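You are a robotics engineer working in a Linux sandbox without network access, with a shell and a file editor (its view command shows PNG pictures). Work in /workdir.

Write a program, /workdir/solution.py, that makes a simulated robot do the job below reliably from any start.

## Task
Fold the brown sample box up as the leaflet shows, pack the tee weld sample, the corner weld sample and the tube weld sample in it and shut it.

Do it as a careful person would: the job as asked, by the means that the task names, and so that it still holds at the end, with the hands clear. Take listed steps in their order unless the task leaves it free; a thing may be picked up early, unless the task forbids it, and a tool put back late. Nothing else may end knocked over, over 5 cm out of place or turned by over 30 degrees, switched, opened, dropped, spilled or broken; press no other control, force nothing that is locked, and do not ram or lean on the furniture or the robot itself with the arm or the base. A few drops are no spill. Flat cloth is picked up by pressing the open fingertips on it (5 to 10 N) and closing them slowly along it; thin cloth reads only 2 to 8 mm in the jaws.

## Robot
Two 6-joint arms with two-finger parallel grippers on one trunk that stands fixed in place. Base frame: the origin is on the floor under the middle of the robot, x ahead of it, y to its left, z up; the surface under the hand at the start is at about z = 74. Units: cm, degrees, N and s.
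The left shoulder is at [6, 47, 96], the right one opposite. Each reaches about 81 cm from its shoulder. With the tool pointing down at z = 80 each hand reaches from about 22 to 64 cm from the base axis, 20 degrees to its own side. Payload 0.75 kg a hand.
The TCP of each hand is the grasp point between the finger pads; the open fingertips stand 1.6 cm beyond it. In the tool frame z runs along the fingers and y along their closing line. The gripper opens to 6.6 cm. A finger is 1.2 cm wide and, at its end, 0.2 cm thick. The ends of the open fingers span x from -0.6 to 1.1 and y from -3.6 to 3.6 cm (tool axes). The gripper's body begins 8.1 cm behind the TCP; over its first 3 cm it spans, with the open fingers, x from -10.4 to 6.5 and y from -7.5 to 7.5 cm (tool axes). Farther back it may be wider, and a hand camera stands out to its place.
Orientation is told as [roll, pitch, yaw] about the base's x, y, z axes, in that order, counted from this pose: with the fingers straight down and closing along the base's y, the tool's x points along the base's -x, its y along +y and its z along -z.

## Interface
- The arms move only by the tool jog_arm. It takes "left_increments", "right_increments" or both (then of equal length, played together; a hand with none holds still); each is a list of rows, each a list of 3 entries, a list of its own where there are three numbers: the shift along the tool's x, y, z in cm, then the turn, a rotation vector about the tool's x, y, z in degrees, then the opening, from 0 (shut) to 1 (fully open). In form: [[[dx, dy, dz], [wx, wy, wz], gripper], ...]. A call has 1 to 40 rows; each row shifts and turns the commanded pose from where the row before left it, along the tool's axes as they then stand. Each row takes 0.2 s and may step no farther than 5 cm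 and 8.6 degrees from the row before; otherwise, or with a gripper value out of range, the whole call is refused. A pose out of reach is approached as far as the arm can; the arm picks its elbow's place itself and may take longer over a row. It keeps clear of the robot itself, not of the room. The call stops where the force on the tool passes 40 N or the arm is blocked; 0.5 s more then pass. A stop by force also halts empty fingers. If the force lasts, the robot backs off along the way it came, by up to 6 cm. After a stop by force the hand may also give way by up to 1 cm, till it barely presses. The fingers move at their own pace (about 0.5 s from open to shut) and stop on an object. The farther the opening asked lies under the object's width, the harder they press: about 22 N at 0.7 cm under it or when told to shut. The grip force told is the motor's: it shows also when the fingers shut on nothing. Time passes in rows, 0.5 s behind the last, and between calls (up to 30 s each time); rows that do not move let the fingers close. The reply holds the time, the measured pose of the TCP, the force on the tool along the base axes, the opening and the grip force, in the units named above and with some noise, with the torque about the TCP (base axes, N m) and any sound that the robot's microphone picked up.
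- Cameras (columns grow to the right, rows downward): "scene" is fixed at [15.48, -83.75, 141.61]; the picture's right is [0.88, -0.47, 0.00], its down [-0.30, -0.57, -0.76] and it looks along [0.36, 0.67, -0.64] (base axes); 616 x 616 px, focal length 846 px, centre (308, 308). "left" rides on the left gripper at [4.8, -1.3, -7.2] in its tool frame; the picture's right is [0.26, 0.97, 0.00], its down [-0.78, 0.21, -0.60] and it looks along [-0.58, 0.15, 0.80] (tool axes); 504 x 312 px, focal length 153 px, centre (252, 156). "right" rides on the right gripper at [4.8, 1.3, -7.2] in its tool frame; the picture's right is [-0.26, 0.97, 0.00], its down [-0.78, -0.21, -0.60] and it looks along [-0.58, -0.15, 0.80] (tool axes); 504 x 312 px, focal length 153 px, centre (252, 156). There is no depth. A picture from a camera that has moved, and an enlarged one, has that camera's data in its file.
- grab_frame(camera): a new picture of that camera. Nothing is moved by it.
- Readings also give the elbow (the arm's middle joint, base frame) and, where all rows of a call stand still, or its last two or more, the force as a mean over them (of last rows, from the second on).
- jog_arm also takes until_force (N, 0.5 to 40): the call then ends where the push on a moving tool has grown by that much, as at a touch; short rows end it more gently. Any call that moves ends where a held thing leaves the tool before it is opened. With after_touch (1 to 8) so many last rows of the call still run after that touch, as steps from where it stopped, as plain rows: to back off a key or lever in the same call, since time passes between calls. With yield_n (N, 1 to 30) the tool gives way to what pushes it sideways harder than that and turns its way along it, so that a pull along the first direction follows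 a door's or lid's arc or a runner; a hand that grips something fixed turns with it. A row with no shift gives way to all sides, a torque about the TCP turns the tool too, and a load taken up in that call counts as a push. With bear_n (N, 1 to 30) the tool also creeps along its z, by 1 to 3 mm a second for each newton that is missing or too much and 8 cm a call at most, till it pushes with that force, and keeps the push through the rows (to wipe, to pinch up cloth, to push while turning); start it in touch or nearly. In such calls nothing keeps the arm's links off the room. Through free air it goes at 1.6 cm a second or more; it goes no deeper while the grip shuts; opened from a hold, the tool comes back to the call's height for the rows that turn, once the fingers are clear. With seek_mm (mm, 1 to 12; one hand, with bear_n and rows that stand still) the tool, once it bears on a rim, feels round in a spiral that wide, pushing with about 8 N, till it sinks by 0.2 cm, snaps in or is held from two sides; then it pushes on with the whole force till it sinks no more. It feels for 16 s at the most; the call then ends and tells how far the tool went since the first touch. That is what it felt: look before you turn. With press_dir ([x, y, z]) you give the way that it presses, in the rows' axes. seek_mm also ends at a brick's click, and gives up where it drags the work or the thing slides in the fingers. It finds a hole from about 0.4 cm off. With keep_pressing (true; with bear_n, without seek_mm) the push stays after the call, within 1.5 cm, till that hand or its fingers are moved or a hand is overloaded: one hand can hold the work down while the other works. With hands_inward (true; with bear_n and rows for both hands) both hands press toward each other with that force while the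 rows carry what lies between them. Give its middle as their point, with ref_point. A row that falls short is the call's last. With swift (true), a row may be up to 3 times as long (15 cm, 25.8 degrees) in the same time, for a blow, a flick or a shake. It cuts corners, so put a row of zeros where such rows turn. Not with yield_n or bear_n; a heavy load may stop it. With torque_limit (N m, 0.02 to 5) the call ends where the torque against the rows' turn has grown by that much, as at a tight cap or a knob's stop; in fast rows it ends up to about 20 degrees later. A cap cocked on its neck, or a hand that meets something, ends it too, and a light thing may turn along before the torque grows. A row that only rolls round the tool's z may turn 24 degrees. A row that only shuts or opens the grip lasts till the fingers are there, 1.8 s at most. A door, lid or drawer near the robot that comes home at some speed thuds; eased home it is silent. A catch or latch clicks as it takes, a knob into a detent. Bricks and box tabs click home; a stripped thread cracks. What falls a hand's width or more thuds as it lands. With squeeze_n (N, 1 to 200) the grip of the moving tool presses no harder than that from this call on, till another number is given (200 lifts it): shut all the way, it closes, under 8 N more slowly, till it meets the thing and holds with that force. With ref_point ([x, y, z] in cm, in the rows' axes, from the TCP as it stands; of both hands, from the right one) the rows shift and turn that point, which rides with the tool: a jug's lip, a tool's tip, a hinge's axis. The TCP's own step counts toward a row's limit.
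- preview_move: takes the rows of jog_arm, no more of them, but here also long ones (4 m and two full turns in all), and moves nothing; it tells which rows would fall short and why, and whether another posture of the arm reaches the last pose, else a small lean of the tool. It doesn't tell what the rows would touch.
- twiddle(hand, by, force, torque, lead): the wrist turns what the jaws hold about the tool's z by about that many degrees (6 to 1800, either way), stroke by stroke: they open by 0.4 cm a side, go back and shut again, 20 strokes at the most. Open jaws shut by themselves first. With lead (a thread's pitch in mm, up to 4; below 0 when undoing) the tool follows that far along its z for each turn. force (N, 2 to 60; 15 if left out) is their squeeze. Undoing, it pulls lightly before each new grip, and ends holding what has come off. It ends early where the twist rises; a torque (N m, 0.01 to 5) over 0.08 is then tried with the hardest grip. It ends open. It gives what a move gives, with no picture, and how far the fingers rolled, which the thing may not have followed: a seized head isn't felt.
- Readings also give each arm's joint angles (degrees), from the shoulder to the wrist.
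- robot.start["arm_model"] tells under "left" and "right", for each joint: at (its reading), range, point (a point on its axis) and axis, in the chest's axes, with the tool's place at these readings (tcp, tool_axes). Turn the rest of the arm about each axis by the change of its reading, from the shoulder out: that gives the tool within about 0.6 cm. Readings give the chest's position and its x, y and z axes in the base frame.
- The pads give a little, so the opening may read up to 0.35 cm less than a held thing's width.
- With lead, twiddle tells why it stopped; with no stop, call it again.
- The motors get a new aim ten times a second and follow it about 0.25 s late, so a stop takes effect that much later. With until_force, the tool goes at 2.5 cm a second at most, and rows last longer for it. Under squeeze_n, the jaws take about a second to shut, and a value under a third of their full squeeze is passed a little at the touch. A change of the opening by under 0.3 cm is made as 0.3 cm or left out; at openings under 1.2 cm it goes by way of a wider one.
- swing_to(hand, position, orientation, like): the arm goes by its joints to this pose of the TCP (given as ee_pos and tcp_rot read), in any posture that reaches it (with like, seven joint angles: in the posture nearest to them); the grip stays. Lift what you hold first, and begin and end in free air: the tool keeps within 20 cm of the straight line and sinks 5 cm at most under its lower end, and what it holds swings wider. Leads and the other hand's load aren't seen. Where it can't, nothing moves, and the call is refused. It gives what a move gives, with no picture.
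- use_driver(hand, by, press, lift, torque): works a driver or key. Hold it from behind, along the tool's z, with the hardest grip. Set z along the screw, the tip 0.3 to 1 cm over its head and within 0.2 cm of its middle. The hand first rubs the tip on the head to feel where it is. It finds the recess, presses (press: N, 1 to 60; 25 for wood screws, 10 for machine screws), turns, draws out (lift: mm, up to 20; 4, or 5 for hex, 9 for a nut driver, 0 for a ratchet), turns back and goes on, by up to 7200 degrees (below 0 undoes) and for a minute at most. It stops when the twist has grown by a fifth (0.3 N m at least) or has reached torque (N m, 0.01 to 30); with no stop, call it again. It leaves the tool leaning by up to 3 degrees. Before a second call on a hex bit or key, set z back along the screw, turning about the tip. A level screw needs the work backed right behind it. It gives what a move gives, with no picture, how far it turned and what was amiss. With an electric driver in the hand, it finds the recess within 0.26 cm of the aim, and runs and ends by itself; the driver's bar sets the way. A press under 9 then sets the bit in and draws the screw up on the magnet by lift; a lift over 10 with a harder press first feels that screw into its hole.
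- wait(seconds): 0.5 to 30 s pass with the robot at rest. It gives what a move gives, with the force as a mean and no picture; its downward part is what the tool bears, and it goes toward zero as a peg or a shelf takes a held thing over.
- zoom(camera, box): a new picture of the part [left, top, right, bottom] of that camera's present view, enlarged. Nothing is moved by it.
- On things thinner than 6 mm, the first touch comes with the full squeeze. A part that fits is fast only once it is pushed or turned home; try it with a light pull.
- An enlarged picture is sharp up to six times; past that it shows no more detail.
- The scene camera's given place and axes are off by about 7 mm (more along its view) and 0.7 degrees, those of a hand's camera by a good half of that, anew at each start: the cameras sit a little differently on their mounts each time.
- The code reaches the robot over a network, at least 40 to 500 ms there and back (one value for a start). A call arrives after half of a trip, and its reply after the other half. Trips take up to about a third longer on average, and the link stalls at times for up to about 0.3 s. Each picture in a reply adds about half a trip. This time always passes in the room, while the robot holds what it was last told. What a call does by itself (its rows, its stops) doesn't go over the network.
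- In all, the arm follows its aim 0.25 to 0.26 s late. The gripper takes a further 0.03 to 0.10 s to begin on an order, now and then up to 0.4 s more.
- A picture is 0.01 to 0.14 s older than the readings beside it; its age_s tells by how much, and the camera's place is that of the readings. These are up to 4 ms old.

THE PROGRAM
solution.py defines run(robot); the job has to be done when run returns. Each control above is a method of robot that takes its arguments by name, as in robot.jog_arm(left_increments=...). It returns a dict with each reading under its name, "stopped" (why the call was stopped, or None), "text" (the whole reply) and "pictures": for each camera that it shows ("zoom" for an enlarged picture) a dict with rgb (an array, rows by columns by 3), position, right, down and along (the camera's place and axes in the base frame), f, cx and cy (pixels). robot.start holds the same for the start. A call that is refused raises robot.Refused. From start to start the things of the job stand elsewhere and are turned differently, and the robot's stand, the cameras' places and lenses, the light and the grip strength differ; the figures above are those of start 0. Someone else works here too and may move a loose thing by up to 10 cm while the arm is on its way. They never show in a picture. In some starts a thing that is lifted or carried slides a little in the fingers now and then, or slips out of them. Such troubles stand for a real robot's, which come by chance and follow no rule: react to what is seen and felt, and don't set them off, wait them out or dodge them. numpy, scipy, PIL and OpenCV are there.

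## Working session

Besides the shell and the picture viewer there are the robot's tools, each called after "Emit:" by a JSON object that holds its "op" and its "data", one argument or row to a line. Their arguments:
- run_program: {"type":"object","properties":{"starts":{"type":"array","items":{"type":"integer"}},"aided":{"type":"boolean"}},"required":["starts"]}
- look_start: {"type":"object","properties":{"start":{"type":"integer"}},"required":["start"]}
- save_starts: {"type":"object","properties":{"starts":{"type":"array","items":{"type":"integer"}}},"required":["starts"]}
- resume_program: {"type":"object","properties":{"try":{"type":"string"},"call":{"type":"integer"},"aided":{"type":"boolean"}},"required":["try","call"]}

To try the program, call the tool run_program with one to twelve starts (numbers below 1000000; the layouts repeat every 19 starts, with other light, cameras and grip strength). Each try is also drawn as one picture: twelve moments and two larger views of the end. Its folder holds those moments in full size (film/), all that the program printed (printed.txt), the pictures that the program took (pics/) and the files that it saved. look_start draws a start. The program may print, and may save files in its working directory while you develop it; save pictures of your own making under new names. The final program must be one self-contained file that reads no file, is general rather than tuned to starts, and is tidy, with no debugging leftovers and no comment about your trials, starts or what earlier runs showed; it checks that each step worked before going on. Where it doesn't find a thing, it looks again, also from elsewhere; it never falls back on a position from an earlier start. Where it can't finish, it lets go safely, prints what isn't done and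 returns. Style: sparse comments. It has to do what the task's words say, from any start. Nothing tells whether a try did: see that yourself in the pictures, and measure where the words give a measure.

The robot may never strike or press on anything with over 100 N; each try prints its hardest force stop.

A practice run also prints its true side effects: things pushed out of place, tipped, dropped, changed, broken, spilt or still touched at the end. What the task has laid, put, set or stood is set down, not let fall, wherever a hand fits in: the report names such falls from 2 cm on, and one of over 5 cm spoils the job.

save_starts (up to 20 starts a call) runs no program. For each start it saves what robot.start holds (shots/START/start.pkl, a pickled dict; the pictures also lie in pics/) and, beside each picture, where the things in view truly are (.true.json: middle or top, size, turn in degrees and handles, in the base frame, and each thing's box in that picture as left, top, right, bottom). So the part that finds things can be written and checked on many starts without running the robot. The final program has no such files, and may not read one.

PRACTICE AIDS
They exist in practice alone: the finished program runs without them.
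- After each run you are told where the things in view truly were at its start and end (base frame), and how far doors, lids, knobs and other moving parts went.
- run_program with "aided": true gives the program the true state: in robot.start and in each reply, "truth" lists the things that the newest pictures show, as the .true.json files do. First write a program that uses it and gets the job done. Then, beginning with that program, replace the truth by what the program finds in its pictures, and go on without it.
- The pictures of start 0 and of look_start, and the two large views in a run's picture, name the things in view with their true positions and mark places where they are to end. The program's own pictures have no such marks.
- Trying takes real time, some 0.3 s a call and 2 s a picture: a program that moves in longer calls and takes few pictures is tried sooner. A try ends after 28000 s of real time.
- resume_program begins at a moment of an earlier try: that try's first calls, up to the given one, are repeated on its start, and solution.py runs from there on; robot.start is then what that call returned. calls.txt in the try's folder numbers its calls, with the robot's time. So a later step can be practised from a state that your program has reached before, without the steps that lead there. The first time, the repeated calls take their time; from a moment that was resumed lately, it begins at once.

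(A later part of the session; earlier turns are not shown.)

Emit:
{"op": "run_program", "data": {
  "starts": [8,0,2,13],
  "aided": true
}}

```text
start 8: the program ran to its end; ended at 299 s after 200 calls; force stops 4, the hardest at 40 N; side effects: none; picture: runs/078_start8/film.png
truly, at the start (base frame, cm): brown sample box middle [36.2, -3.8, 74.1], turned -35.0 degrees; tee weld sample middle [39.6, 24.8, 75.0], turned -35.0 degrees; brown sample box inside top [36.3, -3.6, 74.3], turned -35.0 degrees; corner weld sample middle [23.7, 20.0, 75.0], turned 99.0 degrees; tube weld sample middle [62.7, -18.0, 75.0], turned 59.0 degrees; brown sample box right front ear middle [40.7, -16.5, 74.1], turned to -0.0 degrees (shut 90.0, open 0.0); brown sample box right side middle [45.2, -10.2, 74.1], turned to 0.0 degrees (shut 90.0, open 0.0); brown sample box wall top middle [30.4, -11.8, 74.1], turned to -0.0 degrees (shut 90.0, open 0.0); brown sample box front wall middle [31.7, -10.0, 74.1], turned to -0.0 degrees (shut 90.0, open 0.0); brown sample box inner wall middle [29.1, -13.7, 74.1], turned to -0.0 degrees (shut 90.0, open 0.0); brown sample box right back ear middle [49.6, -4.0, 74.1], turned to 0.0 degrees (shut 90.0, open 0.0); brown sample box left lid wing middle [36.6, 14.3, 74.1], turned to 0.0 degrees (shut 90.0, open 0.0); brown sample box left back ear middle [31.5, 8.8, 74.1], turned to 0.0 degrees (shut 90.0, open 0.0); brown sample box back wall middle [40.6, 2.5, 74.1], turned to -0.0 degrees (shut 90.0, open 0.0); brown sample box left front ear middle [22.6, -3.7, 74.1], turned to -0.0 degrees (shut 90.0, open 0.0); brown sample box left side middle [27.1, 2.7, 74.1], turned to 0.0 degrees (shut 90.0, open 0.0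)
truly, at the end (base frame, cm): brown sample box middle [38.9, -6.5, 74.1], turned -44.0 degrees; tee weld sample middle [42.1, 32.8, 75.0], turned -37.0 degrees; brown sample box inside top [39.0, -6.4, 74.3], turned -44.0 degrees; corner weld sample middle [23.7, 20.0, 75.0], turned 99.0 degrees; tube weld sample middle [62.7, -18.0, 75.0], turned 59.0 degrees; brown sample box right front ear middle [41.5, -19.1, 76.0], turned to -32.2 degrees (shut 90.0, open 0.0); brown sample box inner wall middle [30.5, -15.4, 74.2], turned to -0.0 degrees (shut 90.0, open 0.0); brown sample box wall top middle [32.1, -13.7, 74.2], turned to -0.1 degrees (shut 90.0, open 0.0); brown sample box front wall middle [33.7, -12.1, 74.2], turned to 0.5 degrees (shut 90.0, open 0.0); brown sample box right side middle [45.6, -12.9, 76.1], turned to 87.1 degrees (shut 90.0, open 0.0); brown sample box left lid wing middle [41.9, 11.3, 74.2], turned to 0.2 degrees (shut 90.0, open 0.0); brown sample box left back ear middle [36.1, 6.6, 74.3], turned to 0.4 degrees (shut 90.0, open 0.0); brown sample box left front ear middle [25.5, -4.5, 74.3], turned to 0.1 degrees (shut 90.0, open 0.0); brown sample box left side middle [30.9, 1.1, 74.3], turned to 5.3 degrees (shut 90.0, open 0.0); brown sample box right back ear middle [51.4, -8.5, 76.0], turned to -32.1 degrees (shut 90.0, open 0.0); brown sample box back wall middle [44.2, -1.0, 74.2], turned to 0.1 degrees (shut 90.0, open 0.0)
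truly, parts that move: brown sample box right front ear turns from 90 (shut) to 0 (open) degrees: -0 at the start, -61.7 to -0 on the way, -32.2 at the end; brown sample box right side turns from 90 (shut) to 0 (open) degrees: 0 at the start, 0 to 155.9 on the way, 87.1 at the end; brown sample box wall top turns from 90 (shut) to 0 (open) degrees: -0 at the start, -0.1 to -0 on the way, -0.1 at the end; brown sample box front wall turns from 90 (shut) to 0 (open) degrees: -0 at the start, -0 to 0.6 on the way, 0.5 at the end; brown sample box inner wall turns from 90 (shut) to 0 (open) degrees: -0 at the start, -0 to -0 on the way, -0 at the end; brown sample box right back ear turns from 90 (shut) to 0 (open) degrees: 0 at the start, -61.7 to 0.1 on the way, -32.1 at the end; brown sample box left lid wing turns from 90 (shut) to 0 (open) degrees: 0 at the start, 0 to 0.2 on the way, 0.2 at the end; brown sample box left back ear turns from 90 (shut) to 0 (open) degrees: 0 at the start, 0 to 0.4 on the way, 0.4 at the end
solution.py:1070: RuntimeWarning: Mean of empty slice.
  chosen.sort(key=lambda i: q[i, 5] * np.sign(q[chosen, 5].mean() - arm.q[5]))
  ret = ret.dtype.type(ret / rcount)

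start 0: the program ran to its end; ended at 283 s after 213 calls; force stops 0; side effects: none; picture: runs/078_start0/film.png
truly, at the start (base frame, cm): brown sample box middle [51.7, -21.9, 74.1], turned 146.0 degrees; tee weld sample middle [28.5, -13.5, 75.0], turned 110.0 degrees; brown sample box inside top [51.6, -22.1, 74.3], turned 146.0 degrees; corner weld sample middle [38.0, 8.0, 75.0], turned 0.0 degrees; tube weld sample middle [26.1, -36.3, 75.0], turned -33.0 degrees; brown sample box lid flap middle [39.8, -39.7, 74.1], turned to 0.0 degrees (shut 90.0, open 0.0); brown sample box lid middle [43.5, -34.1, 74.1], turned to -0.0 degrees (shut 90.0, open 0.0); brown sample box left lid wing middle [51.7, -40.0, 74.1], turned to 0.0 degrees (shut 90.0, open 0.0); brown sample box back wall middle [47.4, -28.3, 74.1], turned to -0.0 degrees (shut 90.0, open 0.0); brown sample box right lid wing middle [35.0, -28.7, 74.1], turned to 0.0 degrees (shut 90.0, open 0.0); brown sample box left back ear middle [56.7, -34.4, 74.1], turned to 0.0 degrees (shut 90.0, open 0.0); brown sample box right front ear middle [46.8, -9.3, 74.1], turned to -0.0 degrees (shut 90.0, open 0.0); brown sample box right back ear middle [38.3, -22.0, 74.1], turned to 0.0 degrees (shut 90.0, open 0.0); brown sample box right side middle [42.5, -15.7, 74.1], turned to 0.0 degrees (shut 90.0, open 0.0); brown sample box left side middle [60.9, -28.1, 74.1], turned to 0.0 degrees (shut 90.0, open 0.0); brown sample box front wall middle [56.0, -15.6, 74.1], turned to -0.0 degrees (shut 90.0, open 0.0)
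truly, at the end (base frame, cm): brown sample box middle [36.0, -3.8, 74.1], turned -44.0 degrees; tee weld sample middle [32.5, -47.0, 75.0], turned 108.0 degrees; brown sample box inside top [36.1, -3.7, 74.3], turned -44.0 degrees; corner weld sample middle [26.1, 24.6, 75.0], turned -3.0 degrees; tube weld sample middle [26.1, -36.3, 75.0], turned -33.0 degrees; brown sample box inner wall middle [27.6, -12.6, 74.2], turned to -0.0 degrees (shut 90.0, open 0.0); brown sample box left front ear middle [22.7, -1.7, 74.2], turned to 0.1 degrees (shut 90.0, open 0.0); brown sample box wall top middle [29.2, -11.0, 74.2], turned to 0.0 degrees (shut 90.0, open 0.0); brown sample box front wall middle [30.7, -9.3, 74.2], turned to 0.1 degrees (shut 90.0, open 0.0); brown sample box left side middle [28.0, 3.9, 74.2], turned to 0.3 degrees (shut 90.0, open 0.0); brown sample box right front ear middle [38.7, -17.1, 74.2], turned to 0.1 degrees (shut 90.0, open 0.0); brown sample box left back ear middle [33.2, 9.3, 74.2], turned to 0.3 degrees (shut 90.0, open 0.0); brown sample box right side middle [44.1, -11.5, 74.2], turned to 0.3 degrees (shut 90.0, open 0.0); brown sample box back wall middle [41.3, 1.7, 74.2], turned to 0.0 degrees (shut 90.0, open 0.0); brown sample box left lid wing middle [39.1, 14.0, 74.2], turned to 0.4 degrees (shut 90.0, open 0.0); brown sample box right back ear middle [49.2, -6.0, 74.2], turned to 0.3 degrees (shut 90.0, open 0.0)
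truly, parts that move: brown sample box lid flap turns from 90 (shut) to 0 (open) degrees: 0 at the start, 0 to 0.4 on the way, 0.4 at the end; brown sample box lid turns from 90 (shut) to 0 (open) degrees: -0 at the start, -0.1 to 0.1 on the way, -0 at the end; brown sample box left lid wing turns from 90 (shut) to 0 (open) degrees: 0 at the start, 0 to 0.4 on the way, 0.4 at the end; brown sample box back wall turns from 90 (shut) to 0 (open) degrees: -0 at the start, -0.1 to 0.1 on the way, 0 at the end; brown sample box right lid wing turns from 90 (shut) to 0 (open) degrees: 0 at the start, 0 to 0.7 on the way, 0.6 at the end; brown sample box left back ear turns from 90 (shut) to 0 (open) degrees: 0 at the start, 0 to 0.3 on the way, 0.3 at the end; brown sample box right front ear turns from 90 (shut) to 0 (open) degrees: -0 at the start, -0 to 0.1 on the way, 0.1 at the end; brown sample box right back ear turns from 90 (shut) to 0 (open) degrees: 0 at the start, 0 to 0.3 on the way, 0.3 at the end
solution.py:1070: RuntimeWarning: Mean of empty slice.
  chosen.sort(key=lambda i: q[i, 5] * np.sign(q[chosen, 5].mean() - arm.q[5]))
  ret = ret.dtype.type(ret / rcount)

start 2: the program ran to its end; ended at 383 s after 250 calls; force stops 1, the hardest at 40 N; side effects: none; picture: runs/078_start2/film.png
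truly, at the start (base frame, cm): brown sample box middle [44.4, -2.5, 74.1], turned -20.0 degrees; tee weld sample middle [24.0, 7.6, 75.0], turned 24.0 degrees; brown sample box inside top [44.5, -2.4, 74.3], turned -20.0 degrees; corner weld sample middle [35.1, 26.5, 75.0], turned 74.0 degrees; tube weld sample middle [64.9, -13.8, 75.0], turned -152.0 degrees; brown sample box left lid wing middle [40.0, 15.0, 74.1], turned to 0.0 degrees (shut 90.0, open 0.0); brown sample box inner wall middle [40.4, -14.0, 74.1], turned to 0.0 degrees (shut 90.0, open 0.0); brown sample box left front ear middle [31.4, -6.1, 74.1], turned to -0.0 degrees (shut 90.0, open 0.0); brown sample box wall top middle [41.1, -11.9, 74.1], turned to -0.0 degrees (shut 90.0, open 0.0); brown sample box front wall middle [41.9, -9.7, 74.1], turned to -0.0 degrees (shut 90.0, open 0.0); brown sample box left back ear middle [36.5, 8.3, 74.1], turned to 0.0 degrees (shut 90.0, open 0.0); brown sample box lid flap middle [51.6, 17.6, 74.1], turned to 0.0 degrees (shut 90.0, open 0.0); brown sample box lid middle [49.4, 11.4, 74.1], turned to -0.0 degrees (shut 90.0, open 0.0); brown sample box left side middle [34.0, 1.2, 74.1], turned to 0.0 degrees (shut 90.0, open 0.0); brown sample box back wall middle [47.0, 4.7, 74.1], turned to -0.0 degrees (shut 90.0, open 0.0); brown sample box right front ear middle [52.3, -13.5, 74.1], turned to -0.0 degrees (shut 90.0, open 0.0)
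truly, at the end (base frame, cm): brown sample box middle [38.4, -11.4, 74.2], turned -57.0 degrees; tee weld sample middle [26.2, 24.1, 75.0], turned 23.0 degrees; brown sample box inside top [38.5, -11.3, 74.3], turned -57.0 degrees; corner weld sample middle [35.1, 26.5, 75.0], turned 74.0 degrees; tube weld sample middle [64.9, -13.8, 75.0], turned -152.0 degrees; brown sample box right front ear middle [38.0, -24.3, 76.0], turned to -33.0 degrees (shut 90.0, open 0.0); brown sample box inner wall middle [28.2, -18.1, 73.9], turned to -0.0 degrees (shut 90.0, open 0.0); brown sample box wall top middle [30.1, -16.9, 74.0], turned to -0.1 degrees (shut 90.0, open 0.0); brown sample box front wall middle [32.0, -15.6, 74.1], turned to -1.6 degrees (shut 90.0, open 0.0); brown sample box right side middle [43.5, -19.1, 76.1], turned to 87.5 degrees (shut 90.0, open 0.0); brown sample box left front ear middle [26.5, -6.7, 76.2], turned to -35.1 degrees (shut 90.0, open 0.0); brown sample box right back ear middle [50.1, -16.1, 76.1], turned to -32.9 degrees (shut 90.0, open 0.0); brown sample box left side middle [33.4, -3.8, 76.2], turned to 92.8 degrees (shut 90.0, open 0.0); brown sample box back wall middle [44.7, -7.2, 74.2], turned to -0.4 degrees (shut 90.0, open 0.0); brown sample box left lid wing middle [45.3, 5.3, 74.2], turned to 0.3 degrees (shut 90.0, open 0.0); brown sample box left back ear middle [39.5, 0.5, 76.2], turned to -5.6 degrees (shut 90.0, open 0.0)
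truly, parts that move: brown sample box left lid wing turns from 90 (shut) to 0 (open) degrees: 0 at the start, 0 to 0.3 on the way, 0.3 at the end; brown sample box inner wall turns from 90 (shut) to 0 (open) degrees: 0 at the start, 0 to 0 on the way, -0 at the end; brown sample box left front ear turns from 90 (shut) to 0 (open) degrees: -0 at the start, -63 to -0 on the way, -35.1 at the end; brown sample box wall top turns from 90 (shut) to 0 (open) degrees: -0 at the start, -0.1 to -0 on the way, -0.1 at the end; brown sample box front wall turns from 90 (shut) to 0 (open) degrees: -0 at the start, -8.5 to 1 on the way, -1.6 at the end; brown sample box left back ear turns from 90 (shut) to 0 (open) degrees: 0 at the start, -63 to 0.2 on the way, -5.6 at the end; brown sample box lid flap turns from 90 (shut) to 0 (open) degrees: 0 at the start, 0 to 0 on the way, 0 at the end; brown sample box lid turns from 90 (shut) to 0 (open) degrees: -0 at the start, -0.9 to 0.1 on the way, -0.9 at the end
solution.py:1070: RuntimeWarning: Mean of empty slice.
  chosen.sort(key=lambda i: q[i, 5] * np.sign(q[chosen, 5].mean() - arm.q[5]))
  ret = ret.dtype.type(ret / rcount)

start 13: the program ran to its end; ended at 1302 s after 684 calls; force stops 2, the hardest at 40 N; side effects: sample corner was dropped, not set down; corner weld sample was let fall 75 cm into its place; picture: runs/078_start13/film.png
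truly, at the start (base frame, cm): brown sample box middle [37.6, -10.2, 74.1], turned -102.0 degrees; tee weld sample middle [37.4, 15.7, 75.0], turned -55.0 degrees; brown sample box inside top [37.8, -10.3, 74.3], turned -102.0 degrees; corner weld sample middle [51.5, 9.7, 75.0], turned 161.0 degrees; tube weld sample middle [38.7, -29.1, 75.0], turned -5.0 degrees; brown sample box right back ear middle [42.6, -22.7, 74.1], turned to 0.0 degrees (shut 90.0, open 0.0); brown sample box right side middle [35.2, -21.1, 74.1], turned to 0.0 degrees (shut 90.0, open 0.0); brown sample box left front ear middle [32.4, 2.2, 74.1], turned to -0.0 degrees (shut 90.0, open 0.0); brown sample box right lid wing middle [50.1, -23.3, 74.1], turned to 0.0 degrees (shut 90.0, open 0.0); brown sample box right front ear middle [27.7, -19.4, 74.1], turned to -0.0 degrees (shut 90.0, open 0.0); brown sample box left side middle [40.0, 0.6, 74.1], turned to 0.0 degrees (shut 90.0, open 0.0); brown sample box inner wall middle [25.7, -7.7, 74.1], turned to -0.0 degrees (shut 90.0, open 0.0); brown sample box wall top middle [27.9, -8.1, 74.1], turned to -0.0 degrees (shut 90.0, open 0.0); brown sample box front wall middle [30.2, -8.6, 74.1], turned to -0.0 degrees (shut 90.0, open 0.0); brown sample box back wall middle [45.1, -11.9, 74.1], turned to -0.0 degrees (shut 90.0, open 0.0); brown sample box lid middle [52.0, -13.4, 74.1], turned to -0.0 degrees (shut 90.0, open 0.0)
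truly, at the end (base frame, cm): brown sample box middle [35.1, -1.3, 74.1], turned -33.0 degrees; tee weld sample middle [31.1, 2.1, 75.3], turned -123.0 degrees; brown sample box inside top [35.2, -1.2, 74.3], turned -33.0 degrees; tube weld sample middle [39.1, -32.8, 75.0], turned -7.0 degrees; brown sample box left lid wing middle [34.3, 13.2, 81.3], turned to 97.4 degrees (shut 90.0, open 0.0); brown sample box wall top middle [32.2, -5.8, 78.1], turned to 80.1 degrees (shut 90.0, open 0.0); brown sample box front wall middle [32.0, -6.1, 76.1], turned to 89.3 degrees (shut 90.0, open 0.0); brown sample box inner wall middle [32.4, -5.5, 76.3], turned to 98.6 degrees (shut 90.0, open 0.0); brown sample box lid flap middle [43.8, 12.1, 84.9], turned to 63.8 degrees (shut 90.0, open 0.0); brown sample box right side middle [42.7, -6.3, 76.1], turned to 91.3 degrees (shut 90.0, open 0.0); brown sample box lid middle [41.9, 9.2, 80.1], turned to 0.0 degrees (shut 90.0, open 0.0); brown sample box left back ear middle [32.0, 6.7, 76.1], turned to 98.1 degrees (shut 90.0, open 0.0); brown sample box right back ear middle [43.7, -0.7, 76.0], turned to 94.7 degrees (shut 90.0, open 0.0); brown sample box left side middle [27.4, 3.7, 76.1], turned to 89.3 degrees (shut 90.0, open 0.0); brown sample box back wall middle [39.0, 4.7, 75.4], turned to 40.9 degrees (shut 90.0, open 0.0); brown sample box right lid wing middle [48.6, 4.0, 81.3], turned to 99.2 degrees (shut 90.0, open 0.0)
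truly, parts that move: brown sample box right back ear turns from 90 (shut) to 0 (open) degrees: 0 at the start, -65.8 to 172 on the way, 94.7 at the end; brown sample box right side turns from 90 (shut) to 0 (open) degrees: 0 at the start, 0 to 155.9 on the way, 91.3 at the end; brown sample box left front ear turns from 90 (shut) to 0 (open) degrees: -0 at the start, -37.5 to 172 on the way, 89.5 at the end; brown sample box right lid wing turns from 90 (shut) to 0 (open) degrees: 0 at the start, 0 to 171.8 on the way, 99.2 at the end; brown sample box right front ear turns from 90 (shut) to 0 (open) degrees: -0 at the start, -65.8 to 172 on the way, 89.5 at the end; brown sample box left side turns from 90 (shut) to 0 (open) degrees: 0 at the start, 0 to 148.5 on the way, 89.3 at the end; brown sample box inner wall turns from 90 (shut) to 0 (open) degrees: -0 at the start, -0 to 110.1 on the way, 98.6 at the end; brown sample box wall top turns from 90 (shut) to 0 (open) degrees: -0 at the start, -0 to 97.5 on the way, 80.1 at the end
solution.py:1070: RuntimeWarning: Mean of empty slice.
  chosen.sort(key=lambda i: q[i, 5] * np.sign(q[chosen, 5].mean() - arm.q[5]))
  ret = ret.dtype.type(ret / rcount)
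```

```bash
cd /workdir; cut -c1-220 runs/078_start0/log.txt | grep -v 'sample?' | head -120
```

```text
leaflet [   0.85   72.5   -19.5    74.   -102.  ]
survey 7 0.0
calibrated 13.91 of 162 [-0.04  0.79 -0.61 -0.83 -2.41 -3.77  0.16  0.11  0.26  0.09 -0.03 -0.16  0.59  0.31 -0.4  -3.82 -0.66 -1.47 -0.38 -0.31  0.38 -0.07 -0.71  0.24  0.77 -1.24  5.65]
  spotted #21 t=28 tee [ 29.1 -14.1 108. ] err[ 0.6 -0.6 -2. ] tube [ 26.5 -36.9  56. ] err[ 0.4 -0.6 89. ] corner [38.7  7.5 -2. ] err[ 0.7 -0.5 -2. ]
place ((1.8274697110846165), array([ 37.5,  -5. , -42. ]), (1.8274697110846165))
place ((2.0), array([ 37.5,  -5. , -42. ]), 2)
place ((2.0), array([ 38.,   0., -36.]), 2)
place ((1.6313289171267447), array([ 32.5,  -6. , -42. ]), 2)
place ((2.0), array([ 35.,  -1., -33.]), 2)
CHECKPOINT survey #21 t=28 real 57
STEP put the tee sample aside 0
transfer tee ('right', (((1.6585495820011138), (31.72295175658142), (-37.65354503923288)), 0, (0, 0), []))
  spotted #25 t=48 tee [ 29.3 -14.  110. ] err[ 0.8 -0.5  0. ]
  gap 0.24
  gap 0.24
  gap 0.24
  gap 0.24
  spotted #34 t=66 tee [ 32.9 -47.4 108. ] err[ 0.4 -0.4  0. ]
STEP put the corner sample aside 0
transfer corner ('left', (((47.23448364857704), (-24.338034980713203), (-147.65354503923288)), 180, (0, 0), []))
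  spotted #38 t=75 corner [38.7  7.4  0. ] err[ 0.7 -0.6  0. ]
  gap 0.22
  gap 0.22
  STOP 42 stopped in row 10 (left hand): the held thing left the tool; the commanded pose is now the measured one
TROUBLE put the corner sample aside a hand was stopped: stopped in row 10 (left hand): the held thing left the tool; the commanded pose is now the measured one
  snap #43 t=84  [ 52.3 -22.7 145.7] err[ 0.6 -0.8 -0.3]
  look #48 t=88  572/3 [ 52.3 -22.7 145.6] err[ 0.6 -0.8 -0.4]
STEP put the corner sample aside 1
transfer corner ('left', (((43.97669969322092), (-30.17937006218186), (-145.63142297492286)), 0, (0, 0), []))
  spotted #52 t=95 corner [ 32.8  16.  356. ] err[  0.8  -0.8 359. ]
STEP put the corner sample aside 2
transfer corner ('left', (((47.235695828576475), (-24.31601401041956), (-149.63142297492286)), 180, (0, 0), []))
  spotted #56 t=104 corner [32.8 16.2 -4. ] err[ 0.8 -0.6 -1. ]
  gap 0.22
  gap 0.22
  gap 0.22
  gap 0.22
  spotted #65 t=118 corner [ 27.   24.3 176. ] err[  0.9  -0.3 179. ]
CHECKPOINT cleared #65 t=118 real 167
STEP bring the box within reach 0
drag ['right'] [ 42.43   1.27 145.63]
  look #69 t=122  501/7 [ 52.3 -22.8 145.7] err[ 0.6 -0.9 -0.3]
  look #76 t=134  511/2 [ 43.6  -0.8 145.2] err[ 0.7 -0.7 -0.8]
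drag ['left', 'right'] [ 39.4    0.29 202.8 ]
  look #80 t=138  289/21 [ 43.6  -0.8 145.2] err[ 0.7 -0.7 -0.8]
  look #89 t=149  64/333 [ 39.5   0.8 200.1] err[-4.3 -1.6 28.1]
  look #89 t=149 WIDE 448/7 [ 44.5   1.6 171.9] err[ 0.7 -0.8 -0.1]
drag ['left', 'right'] [ 40.11   0.81 220.58]
  look #93 t=151  285/20 [ 44.5   1.6 171.8] err[ 0.7 -0.8 -0.2]
  look #102 t=162  81/325 [ 40.1   0.1 218.6] err[-4.  -3.  28.6]
  look #102 t=162 WIDE 400/5 [ 44.8   2.3 190.2] err[ 0.7 -0.8  0.2]
drag ['left', 'right'] [ 39.    -0.72 254.12]
  look #106 t=165  302/40 [ 44.8   2.3 190.3] err[ 0.7 -0.8  0.3]
  look #115 t=177  40/398 [ 38.5  -1.6 250.3] err[-5.  -5.9 36.3]
  look #115 t=177 WIDE 346/4 [ 44.3   3.5 214. ] err[ 0.8 -0.8 -0. ]
drag ['left', 'right'] [ 39.34  -0.62 266.  ]
  look #119 t=180  282/10 [ 44.3   3.5 214.3] err[ 0.8 -0.8  0.3]
  look #128 t=191  21/406 [ 40.6  -0.9 262.8] err[-1.5 -4.9 27.8]
  look #128 t=191 WIDE 327/27 [ 43.    3.3 234.3] err[ 0.9 -0.7 -0.7]
drag ['left', 'right'] [ 39.22  -0.94 276.17]
  look #132 t=194  258/20 [ 42.9   3.3 234.8] err[ 0.8 -0.7 -0.2]
  look #141 t=205  61/320 [ 39.9   0.9 268.8] err[-0.9 -1.9 16.8]
  look #141 t=205 WIDE 298/13 [ 41.6   2.  252.5] err[ 0.8 -0.8  0.5]
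drag ['left', 'right'] [ 38.93  -1.65 285.26]
  look #145 t=207  294/6 [ 41.6   2.1 252.6] err[ 0.8 -0.7  0.6]
  look #154 t=218  61/330 [ 39.5  -0.5 279.9] err[-0.6 -1.7 12.9]
  look #154 t=218 WIDE 320/19 [ 40.8   0.5 266.4] err[ 0.7 -0.7 -0.6]
drag ['left', 'right'] [ 37.5  -5.  318. ]
  look #158 t=222  261/10 [ 40.8   0.5 266.2] err[ 0.7 -0.7 -0.8]
  look #167 t=234  56/366 [ 36.8  -4.3 314.7] err[ 0.5 -2.2 14.7]
  look #167 t=234 WIDE 356/11 [ 37.   -2.8 299.5] err[ 0.7 -0.7 -0.5]
TROUBLE bring the box within reach the box does not come to its place
  snap #168 t=234  [ 37.   -2.8 299.5] err[ 0.7 -0.7 -0.5]
  look #174 t=242  540/6 [ 37.   -2.7 299.4] err[ 0.7 -0.6 -0.6]
STEP bring the box within reach 1
drag ['left', 'right'] [ 37.5  -5.  318. ]
  look #178 t=246  327/8 [ 37.   -2.8 299.5] err[ 0.7 -0.7 -0.5]
  look #187 t=255  423/8 [ 37.9  -4.  309.4] err[ 0.6 -0.7 -0.6]
drag ['left', 'right'] [ 37.5  -5.  318. ]
  look #191 t=257  351/12 [ 37.9  -4.  309.5] err[ 0.6 -0.7 -0.5]
  look #200 t=267  406/7 [ 36.7  -4.6 315.8] err[ 0.7 -0.8 -0.2]
  TEXT 212 right hand out of reach, approached as far as the arm can: row 11 (row 11: the arm would meet the robot's body; short by 0.6 cm and 4.0 degrees)
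GAVE UP a hand was stopped: None
  snap #213 t=283  [ 36.7  -4.6 315.8] err[ 0.7 -0.8 -0.2]
```

```bash
cd /workdir && cut -c1-200 runs/078_start13/log.txt | grep -v 'sample?' | sed -n '1,400p' | grep -vE '^(place|  gap|share)' | awk '/CHECKPOINT cleared/{f=1} f' | head -170
```

```text
CHECKPOINT cleared #60 t=140 real 186
STEP bring the box within reach 0
drag ['left', 'right'] [ 37.5  -5.  -42. ]
  look #64 t=145  298/49 [  37.9  -10.4 -102.9] err[ 0.3 -0.2 -0.9]
  look #71 t=158  49/310 rs=0/1 [ 37.4  -4.6 -51.3] err[-0.1 -1.  11.7]
  look #71 t=158 WIDE 320/8 rs=0/1 [ 37.8  -3.7 -62.5] err[ 0.3 -0.1  0.5]
drag ['left', 'right'] [ 37.5  -5.  -42. ]
  look #75 t=167  302/35 rs=0/1 [ 37.7  -3.7 -62.8] err[ 0.2 -0.1  0.2]
  look #84 t=181  157/112 rs=0/1 [ 37.8  -4.8 -50.1] err[ 0.1 -0.3  1.9]
  look #84 t=181 WIDE 383/9 rs=0/1 [ 38.   -4.6 -52.7] err[ 0.3 -0.1 -0.7]
drag ['left', 'right'] [ 37.5  -5.  -42. ]
  look #88 t=185  321/32 rs=0/1 [ 37.9  -4.5 -52.8] err[ 0.2 -0.  -0.8]
  look #95 t=195  378/11 [ 38.   -4.9 -48.9] err[ 0.2 -0.1  0.1]
drag ['left', 'right'] [ 37.5  -5.  -42. ]
  look #99 t=199  354/30 [ 38.   -4.8 -49.1] err[ 0.2 -0.  -0.1]
  look #106 t=210  375/26 [ 37.8  -4.7 -47.5] err[ 0.2  0.  -0.5]
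drag ['left', 'right'] [ 37.5  -5.  -42. ]
  look #110 t=213  367/15 [ 37.9  -4.7 -47.3] err[ 0.3 -0.  -0.3]
  look #119 t=226  386/15 [ 38.1  -5.2 -46. ] err[ 0.4 -0.1  0. ]
drag ['left', 'right'] [ 37.5  -5.  -42. ]
  look #123 t=230  365/37 [ 38.   -5.1 -46.2] err[ 0.3  0.  -0.2]
  look #130 t=240  374/13 [ 37.5  -4.8 -44.1] err[ 0.3 -0.1 -0.1]
survey 8 0.0
calibrated 31.53 of 210 [ 1.42 -0.37  0.68 -2.44 -0.4   3.32  0.31 -0.04  0.33 -0.03 -0.17 -0.06 -2.47 -0.16 -0.24  5.93  0.75 -2.75  0.17  0.    0.12  0.05 -0.3   0.25  0.06  0.25  0.2  -0.01  0.24  
CHECKPOINT prepare #151 t=274 real 328
STEP fold a side up 0
  look #155 t=282  347/20 [ 37.6  -4.5 -43.9] err[0.4 0.2 0.1]
table 0.21 0.5 edge [4.19 0.18]
  snap #163 t=299 lifted rs=0/84 [ 37.5  -4.  -43.9] err[0.4 0.3 0.1]
  snap #170 t=314 peak 148.65 12 rs=0/155 rfe=0/-58 rbe=0/-58 [ 37.5  -3.9 -43.9] err[0.4 0.4 0.1]
  look #176 t=334  412/10 rs=90/91 rfe=-38/-33 rbe=-36/-33 [ 37.4  -4.  -44.1] err[ 0.3  0.2 -0.1]
STEP fold a side up 0
  look #181 t=342  370/17 rs=91/91 rfe=-38/-33 rbe=-35/-33 [ 37.4  -4.  -44.1] err[ 0.3  0.2 -0.1]
table 0.02 0.5 edge [3.74 0.05]
  STOP 188 stopped in row 3 (right hand): the force on the tool passed its limit at 40 N (the readings are from after the stop); th
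TROUBLE fold a side up a hand was stopped: stopped in row 3 (right hand): the force on the tool passed its limit at 40 N (the readings are from after the stop); the commanded pose is now the measured 
  snap #189 t=358  rs=91/88 rfe=-38/-33 rbe=-35/-33 [ 37.2  -4.4 -44.1] err[-0.3  0.2  0.9]
  look #195 t=367  487/8 rs=90/88 rfe=-40/-33 rbe=-36/-33 [ 37.7  -4.4 -45.2] err[ 0.2  0.2 -0.2]
STEP fold a side up 1
  look #199 t=373  369/15 ls=-2/0 rs=88/88 rfe=-40/-33 lbe=1/0 rbe=-35/-33 [ 37.7  -4.4 -45. ] err[ 0.2  0.2 -0. ]
table 0.08 0.5 edge [4.08 0.05]
  STOP 206 stopped in row 2 (right hand): the force on the tool passed its limit at 40 N (the readings are from after the stop); th
TROUBLE fold a side up a hand was stopped: stopped in row 2 (right hand): the force on the tool passed its limit at 40 N (the readings are from after the stop); the commanded pose is now the measured 
  snap #207 t=388  ls=-2/1 rs=88/88 rfe=-40/-33 lbe=1/0 rbe=-35/-33 [ 37.7  -4.8 -45. ] err[-0.3  0.4  1. ]
  look #213 t=398  487/10 rs=88/88 rfe=-40/-33 rbe=-36/-33 [ 38.2  -5.  -46.1] err[ 0.2  0.2 -0.1]
STEP fold a side up 2
  look #217 t=403  365/17 ls=-1/1 rs=88/88 rfe=-40/-33 lbe=2/0 rbe=-35/-33 [ 38.3  -5.  -46. ] err[ 0.3  0.2 -0. ]
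table 0.06 0.5 edge [3.68 0.03]
  snap #225 t=420 lifted ls=-1/5 rs=88/88 rfe=-40/-33 lbe=2/0 rbe=-35/-33 [ 38.7  -5.9 -46. ] err[0.1 0.2 1. ]
  snap #230 t=432 peak 148.52 8 ls=-1/147 rs=88/88 lfe=0/-29 rfe=-40/-33 lbe=2/-29 rbe=-35/-33 [ 39.1  -6.2 -46. ] err[ 0.1  0.3 -0. ]
  look #236 t=452  328/10 ls=89/89 rs=89/88 lfe=-18/-18 rfe=-40/-33 lbe=-19/-18 rbe=-35/-33 [ 39.2  -6.3 -46.5] err[ 0.2  0.2 -0.5]
CHECKPOINT sides #236 t=452 real 490
STEP fold an ear in 0
  look #241 t=459  478/35 ls=94/89 rs=88/88 lfe=-18/-18 rfe=-34/-33 lbe=-19/-18 rbe=-37 [ 39.2  -6.3 -46.4] err[ 0.3  0.2 -0.4]
  STOP 245 stopped in row 23 (left hand): the held thing left the tool; the commanded pose is now the measured one
  snap #247 t=475 flat ls=94/90 rs=88/88 lfe=-18/-18 rfe=-34/-33 lbe=-19/172 rbe=-37/-33 wt=0/1 [ 39.2  -6.4 -46.4] err[0.2 0.2 0.6]
  look #251 t=480  420/40 ls=94/85 rs=88/88 lfe=-18/-18 rfe=-36/-33 lbe=88/99 rbe=-37/-33 wt=0/1 [ 39.4  -6.4 -47. ] err[0.4 0.2 0. ]
STEP fold an ear in 0
  look #256 t=488  488/4 ls=94/85 rs=90/88 lfe=-18/-18 rfe=-37/-33 lbe=88/99 rbe=-36/-33 wt=0/1 [ 39.4  -6.4 -47.2] err[ 0.3  0.1 -0.2]
  STOP 260 stopped in row 23 (left hand): the held thing left the tool; the commanded pose is now the measured one
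  snap #262 t=503 flat ls=94/90 rs=90/88 lfe=-18/172 rfe=-37/-33 lbe=88/99 rbe=-36/-33 wt=0/1 [ 39.2  -6.4 -47.2] err[ 0.   0.2 -0.2]
  look #266 t=508  602/8 ls=94/86 rs=89/88 lfe=90/99 rfe=-34/-33 lbe=89/99 rbe=-36/-33 wt=0/1 [ 39.4  -6.5 -46.8] err[0.2 0.1 0.2]
STEP fold an ear in 0
  look #271 t=518  422/7 ls=94/86 rs=89/88 lfe=90/99 rfe=-34/-33 lbe=89/99 rbe=-35/-33 wt=0/1 [ 39.6  -6.6 -46.6] err[0.4 0.1 0.4]
  snap #276 t=532 flat ls=94/86 rs=89/89 lfe=90/99 rfe=-34/-33 lbe=89/99 rbe=-35/172 wt=0/1 [ 39.7  -6.3 -46.6] err[ 0.5  0.2 -0.6]
  look #280 t=537  367/3 ls=94/86 rs=86/84 lfe=90/99 rfe=-33/-33 lbe=89/99 rbe=97/96 wt=0/1 [ 39.6  -6.4 -45.9] err[0.4 0.1 0.1]
STEP fold an ear in 0
  look #285 t=546  435/14 ls=94/86 rs=85/84 lfe=92 rfe=-33/-33 lbe=89/99 rbe=97/96 wt=0/1 [ 39.6  -6.3 -46.2] err[ 0.4  0.2 -0.2]
  STOP 289 stopped in row 23 (right hand): the held thing left the tool; the commanded pose is now the measured one
  snap #291 t=561 flat ls=94/86 rs=85/88 lfe=92 rfe=-33/172 lbe=89/99 rbe=97/96 wt=0/1 [ 39.4  -6.3 -46.2] err[0.5 0.  0.8]
  look #295 t=566  388/16 ls=93/86 rs=85/86 lfe=91 rfe=90/99 lbe=90/99 rbe=97/96 wt=0/1 [ 39.2  -6.2 -47.3] err[ 0.3  0.1 -0.3]
CHECKPOINT fold_sides #295 t=566 real 605
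STEP bring the box within reach 0
drag ['left', 'right'] [ 37.5  -5.  -42. ]
  look #300 t=573  378/1 ls=93/86 rs=87/86 lfe=91/99 rfe=91/99 lbe=90/99 rbe=97/96 wt=0/1 [ 39.3  -5.9 -47.6] err[ 0.3  0.2 -0.6]
  look #309 t=587  384/3 ls=93/86 rs=87/86 lfe=92/99 rfe=91/99 lbe=90/99 rbe=98/96 wt=0/1 [ 37.3  -4.3 -47. ] err[ 0.2  0.2 -0. ]
drag ['left', 'right'] [ 37.5  -5.  -42. ]
  look #313 t=591  330/0 ls=93/86 rs=89/86 lfe=92/99 rfe=91/99 lbe=92/99 rbe=98/96 wt=0/1 [ 37.4  -4.4 -46.7] err[0.3 0.1 0.3]
  look #321 t=603  359/1 ls=92/86 rs=89/86 lfe=92/99 rfe=92/99 lbe=93/99 rbe=98/96 wt=0/1 [ 37.5  -5.2 -42.8] err[0.3 0.2 0.2]
STEP raise the front wall 0
  look #325 t=610  292/3 ls=92/86 rs=88/86 lfe=92/99 rfe=92/99 lbe=93/99 rbe=98/96 wt=0/1 [ 37.4  -5.2 -43. ] err[0.2 0.2 0. ]
table 0.17 0.5 edge [8.39 0.15]
  snap #333 t=628 lifted ls=92/86 rs=88/86 lfe=92/99 rfe=92/99 lbe=93/99 rbe=98/96 fw=0/40 wt=0/11 iw=0/9 [ 37.6  -4.7 -43. ] err[0.1 0.1 0. ]
  snap #337 t=639 peak ls=92/85 rs=88/85 lfe=92/119 rfe=92/120 lbe=93/99 rbe=98/96 fw=0/92 wt=0/15 iw=0/10 [ 37.6  -4.6 -43. ] err[0.1 0.2 0. ]
  look #341 t=642  269/2 ls=92/85 rs=88/85 lfe=92/99 rfe=93/99 lbe=93/99 rbe=98/96 fw=47/47 wt=-1/1 iw=3/2 [ 37.8  -4.5 -43.1] err[ 0.3  0.2 -0.1]
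CHECKPOINT raised #341 t=642 real 680
STEP lock the front wall 0
  look #345 t=646  255/5 ls=92/85 rs=88/85 lfe=92/99 rfe=93/99 lbe=93/99 rbe=98/96 fw=47/47 wt=-0/1 iw=4/1 [ 37.8  -4.6 -43. ] err[ 0.3  0.1 -0. ]
  snap #348 t=656 over ls=92/82 rs=88/84 lfe=92/100 rfe=93/99 lbe=93/99 rbe=98/96 fw=47/90 wt=-0/66 iw=4/11 [ 37.8  -4.5 -43. ] err[ 0.3  0.2 -0. ]
  snap #350 t=660 down 0.18 ls=92/91 rs=88/92 lfe=92/93 rfe=93/94 lbe=93/99 rbe=98/96 fw=47/90 wt=-0/98 iw=4/40 [ 37.8  -4.5 -43. ] err[ 0.3  0.2 -0. ]
  snap #352 t=663 closed 0.86 ls=92/89 rs=88/91 lfe=92/90 rfe=93/90 lbe=93/99 rbe=98/96 fw=47/90 wt=-0/70 iw=4/110 bw=0/1 [ 37.8  -4.5 -43. ] err[ 0.3  0.2 -0. ] TILT 1
  SOUND heard: click, click
  look #358 t=674  265/0 bw=0/1 [ 37.8  -4.5 -43.1] err[ 0.3  0.2 -0.1]
CHECKPOINT fold_front #358 t=674 real 714
  look #363 t=683  432/1 [ 37.7  -4.2 -42.7] err[0.3 0.3 0.3]
  look #369 t=694  437/2 [ 38.1   0.1 -36.4] err[ 0.2  0.3 -0.4]
STEP raise the back wall 0
  look #373 t=700  775/1 [ 38.1   0.  -36.3] err[ 0.2  0.2 -0.3]
  snap #377 t=712 peak bw=0/87 lid=0/8 [ 38.1   0.  -36.3] err[-3.6 -4.2  0.7] TILT 95
  look #383 t=732  647/22 bw=43/44 [ 38.5  -0.1 -36.6] err[0.3 0.1 0.4]
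CHECKPOINT fold_back #383 t=732 real 764
  look #387 t=739  312/2 bw=42/44 [ 38.3  -0.  -36.5] err[0.1 0.2 0.5]
  look #393 t=751  225/16 bw=42/43 [ 32.7  -6.1 -42. ] err[0.1 0.2 0. ]
STEP fold the wings and the flap 0
  look #397 t=756  206/5 bw=41/43 [ 32.6  -6.1 -41.9] err[0.  0.2 0.1]
  snap #403 t=769 peak bw=41/41 lid=0/2 lw=0/104 [ 32.6  -5.8 -41.9] err[0.1 0.4 0.1]
  look #407 t=774  210/7 bw=41/42 lw=56/55 [ 32.6  -6.  -41.3] err[ 0.1  0.2 -0.3]
STEP fold the wings and the flap 0
  look #412 t=783  209/31 bw=40/42 lw=56/55 [ 32.9  -6.1 -41.6] err[ 0.3  0.2 -0.6]
  snap #418 t=796 peak bw=40/41 lid=0/-2 lw=56/55 rw=0/104 [ 32.7  -6.2 -41.6] err[0.2 0.  0.4]
  look #422 t=801  210/14 bw=37/41 lid=0/-2 lw=56/55 rw=58/54 [ 32.8  -5.9 -41.9] err[0.4 0.3 0.1]
STEP fold the wings and the flap 0
  look #427 t=810  175/4 bw=37/41 lid=0/-2 lw=56/55 rw=58/54 [ 32.7  -6.  -41.7] err[0.2 0.2 0.3]
  snap #433 t=823 peak bw=37/38 lid=0/2 lw=56/55 rw=58/54 fl=0/69 [ 32.5  -5.8 -41.7] err[0.1 0.4 0.3]
  look #437 t=827  172/8 bw=37/38 lw=56 rw=57/54 fl=32/34 [ 32.5  -6.  -41.3] err[ 0.2  0.2 -0.3]
CHECKPOINT leaves24 #437 t=827 real 861
STEP fold the wings and the flap 0
  look #442 t=835  163/26 bw=39/38 lw=61/55 rw=56/54 fl=33/34 [ 32.9  -5.9 -41.6] err[ 0.5  0.3 -0.6]
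  snap #445 t=843 down [2.44 0.87] bw=39/38 lw=61/55 rw=56/54 fl=33/34 base=39 [ 32.9  -5.9 -41.6] err[-0.3 -0.7 -0.6] TILT 38
  snap #447 t=851 peak [-2.44  0.88] bw=39/38 lw=61/169 rw=56/54 fl=33/34 base=39 [ 32.9  -5.9 -41.6] err[-0.3 -0.3 -0.6] TILT 39
  look #451 t=855  328/5 bw=37/39 lw=106/98 rw=59/54 fl=33/34 base=36 [ 33.2  -6.3 -42.3] err[-0.5 -0.6 -0.3] TILT 39
STEP fold the wings and the flap 0
  look #455 t=860  404/7 bw=37/39 lw=105/98 rw=55/54 fl=34/34 base=37 [ 33.1  -6.3 -42.7] err[-0.6 -0.6 -0.7] TILT 39
  snap #458 t=866 down [3.02 0.8 ] bw=37/39 lw=105/98 rw=55/54 fl=34/34 base=37 [ 33.1  -6.3 -42.7] err[-0.5 -0.6 -0.7] TILT 39
  snap #460 t=874 peak [-2.21  0.87] bw=37/39 lw=105/98 rw=55/172 fl=34/34 base=37 [ 33.1  -6.3 -42.7] err[-0.1 -0.5  0.3] TILT 39
  look #464 t=878  410/7 bw=38/39 lw=105/97 rw=103/99 fl=35/34 base=38 [ 32.7  -5.7 -42.9] err[-0.6 -0.6 -0.9] TILT 39
STEP fold the wings and the flap 0
  look #468 t=883  402/2 bw=38/39 lw=106/97 rw=106/99 fl=33/34 base=38 [ 32.7  -5.8 -42.2] err[-0.6 -0.7 -0.2] TILT 39
  snap #471 t=890 down [2.67 0.67] bw=38/39 lw=106/97 rw=106/99 fl=33/34 base=38 [ 32.7  -5.8 -42.2] err[-0.6 -0.7 -0.2] TILT 39
  snap #473 t=897 peak [-0.51  1.54] bw=38/39 lw=106/97 rw=106/99 fl=33/113 base=38 [ 32.7  -5.8 -42.2] err[-0.5 -0.6 -0.2] TILT 39
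  look #477 t=901  431/9 bw=39/40 lw=106/97 rw=106/99 fl=61/64 base=38 [ 32.3  -6.4 -42.4] err[-0.5 -0.7 -0.4] TILT 40
CHECKPOINT leaves50 #477 t=901 real 928
CHECKPOINT fold_leaves #477 t=901 real 928
STEP set the tray down 0
  look #481 t=906  403/5 bw=39/40 lw=106/97 rw=103/99 fl=62 base=39 [ 32.2  -6.4 -42.5] err[-0.6 -0.7 -0.5] TILT 40
  look #485 t=914  379/2 bw=40/41 lw=106/97 rw=103/99 fl=64 [ 32.   -6.4 -42.7] err[ 0.1  0.3 -0.7]
STEP bring the box within reach 0
  look #489 t=918  326/3 bw=41 lw=106 rw=102/99 fl=64/64 [ 31.9  -6.3 -43.1] err[-0.   0.4 -1.1]
  look #495 t=930  363/2 bw=40 lw=106 rw=102/99 fl=64/64 [ 35.2  -1.  -33.1] err[ 0.1  0.3 -0.1]
CHECKPOINT carried #495 t=930 real 956
STEP pack the tee sample 0
transfer tee ('left', ((-5, 0.3, 90), 0, (0, 0), [(-19, 0)]))
  spotted #499 t=939 tee [ 32.9  27.  126. ] err[  0.    0.2 180. ]
  spotted #508 t=960 tee [31.4  2.1 58. ] err[  0.3   0.  181. ]
STEP pack the corner sample 0
transfer corner ('left', ((0, 0.3, -270), 0, (0, 0), [(-19, 16), (-19, 0)]))
  spotted #512 t=968 corner [ 56.9  24.  160. ] err[0.1 0.5 0. ]
  TEXT 516 left hand out of reach, approached as far as the arm can: row 29 (row 29: the arm would meet the robot's body; short by 0.9 cm and 2.0 degrees)
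TROUBLE pack the corner sample a hand was stopped: None
  snap #517 t=983  bw=40/41 lw=106/97 rw=102 fl=64/64 [ 35.2  -1.  -33.1] err[ 0.1  0.3 -0.1]
  SOUND heard: thud
  look #522 t=989  551/6 bw=41/41 lw=104/97 rw=101/99 fl=64/64 [ 35.2  -1.  -33.3] err[ 0.1  0.3 -0.3]
STEP pack the corner sample 1
transfer corner ('left', ((0, 0.3, -90), 180, (-28, 0), []))
  TEXT 525 left hand out of reach, approached as far as the arm can: row 8 (row 8: the arm would meet the robot's body; short by 0.1 cm and 8.0 degrees)
TROUBLE pack the corner sample a hand was stopped: None
  snap #526 t=997  bw=41/41 lw=104/97 rw=101 fl=64/64 [ 35.2  -1.  -33.3] err[ 0.1  0.3 -0.3]
  look #531 t=1002  550/5 bw=41/41 lw=103/97 rw=100/99 fl=64/64 [ 35.2  -1.  -33.2] err[ 0.1  0.3 -0.2]
STEP pack the corner sample 2
transfer corner ('left', ((0, 0.3, -90), 180, (-28, 0), []))
  TEXT 534 left hand out of reach, approached as far as the arm can: row 8 (row 8: the arm would meet the robot's body; short by 0.1 cm and 4.0 degrees)
TROUBLE pack the corner sample a hand was stopped: None
  snap #535 t=1010  bw=41/41 lw=103/97 rw=100 fl=64/64 [ 35.2  -1.  -33.2] err[ 0.1  0.3 -0.2]
  look #540 t=1016  563/7 bw=41/41 lw=102/97 rw=99/99 fl=66/64 [ 35.2  -1.  -33.2] err[ 0.1  0.3 -0.2]
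STEP pack the corner sample 3
transfer corner ('left', ((0, 0.3, -90), 180, (-28, 0), [(-19, 0)]))
  spotted #544 t=1024
  spotted #549 t=1031 tube [ 39.4 -32.8  78. ] err[ 0.3  0.  85. ]
  spotted #554 t=1041 corner [ 39.9 -33.3  80. ]
STEP pack the corner sample 4
```

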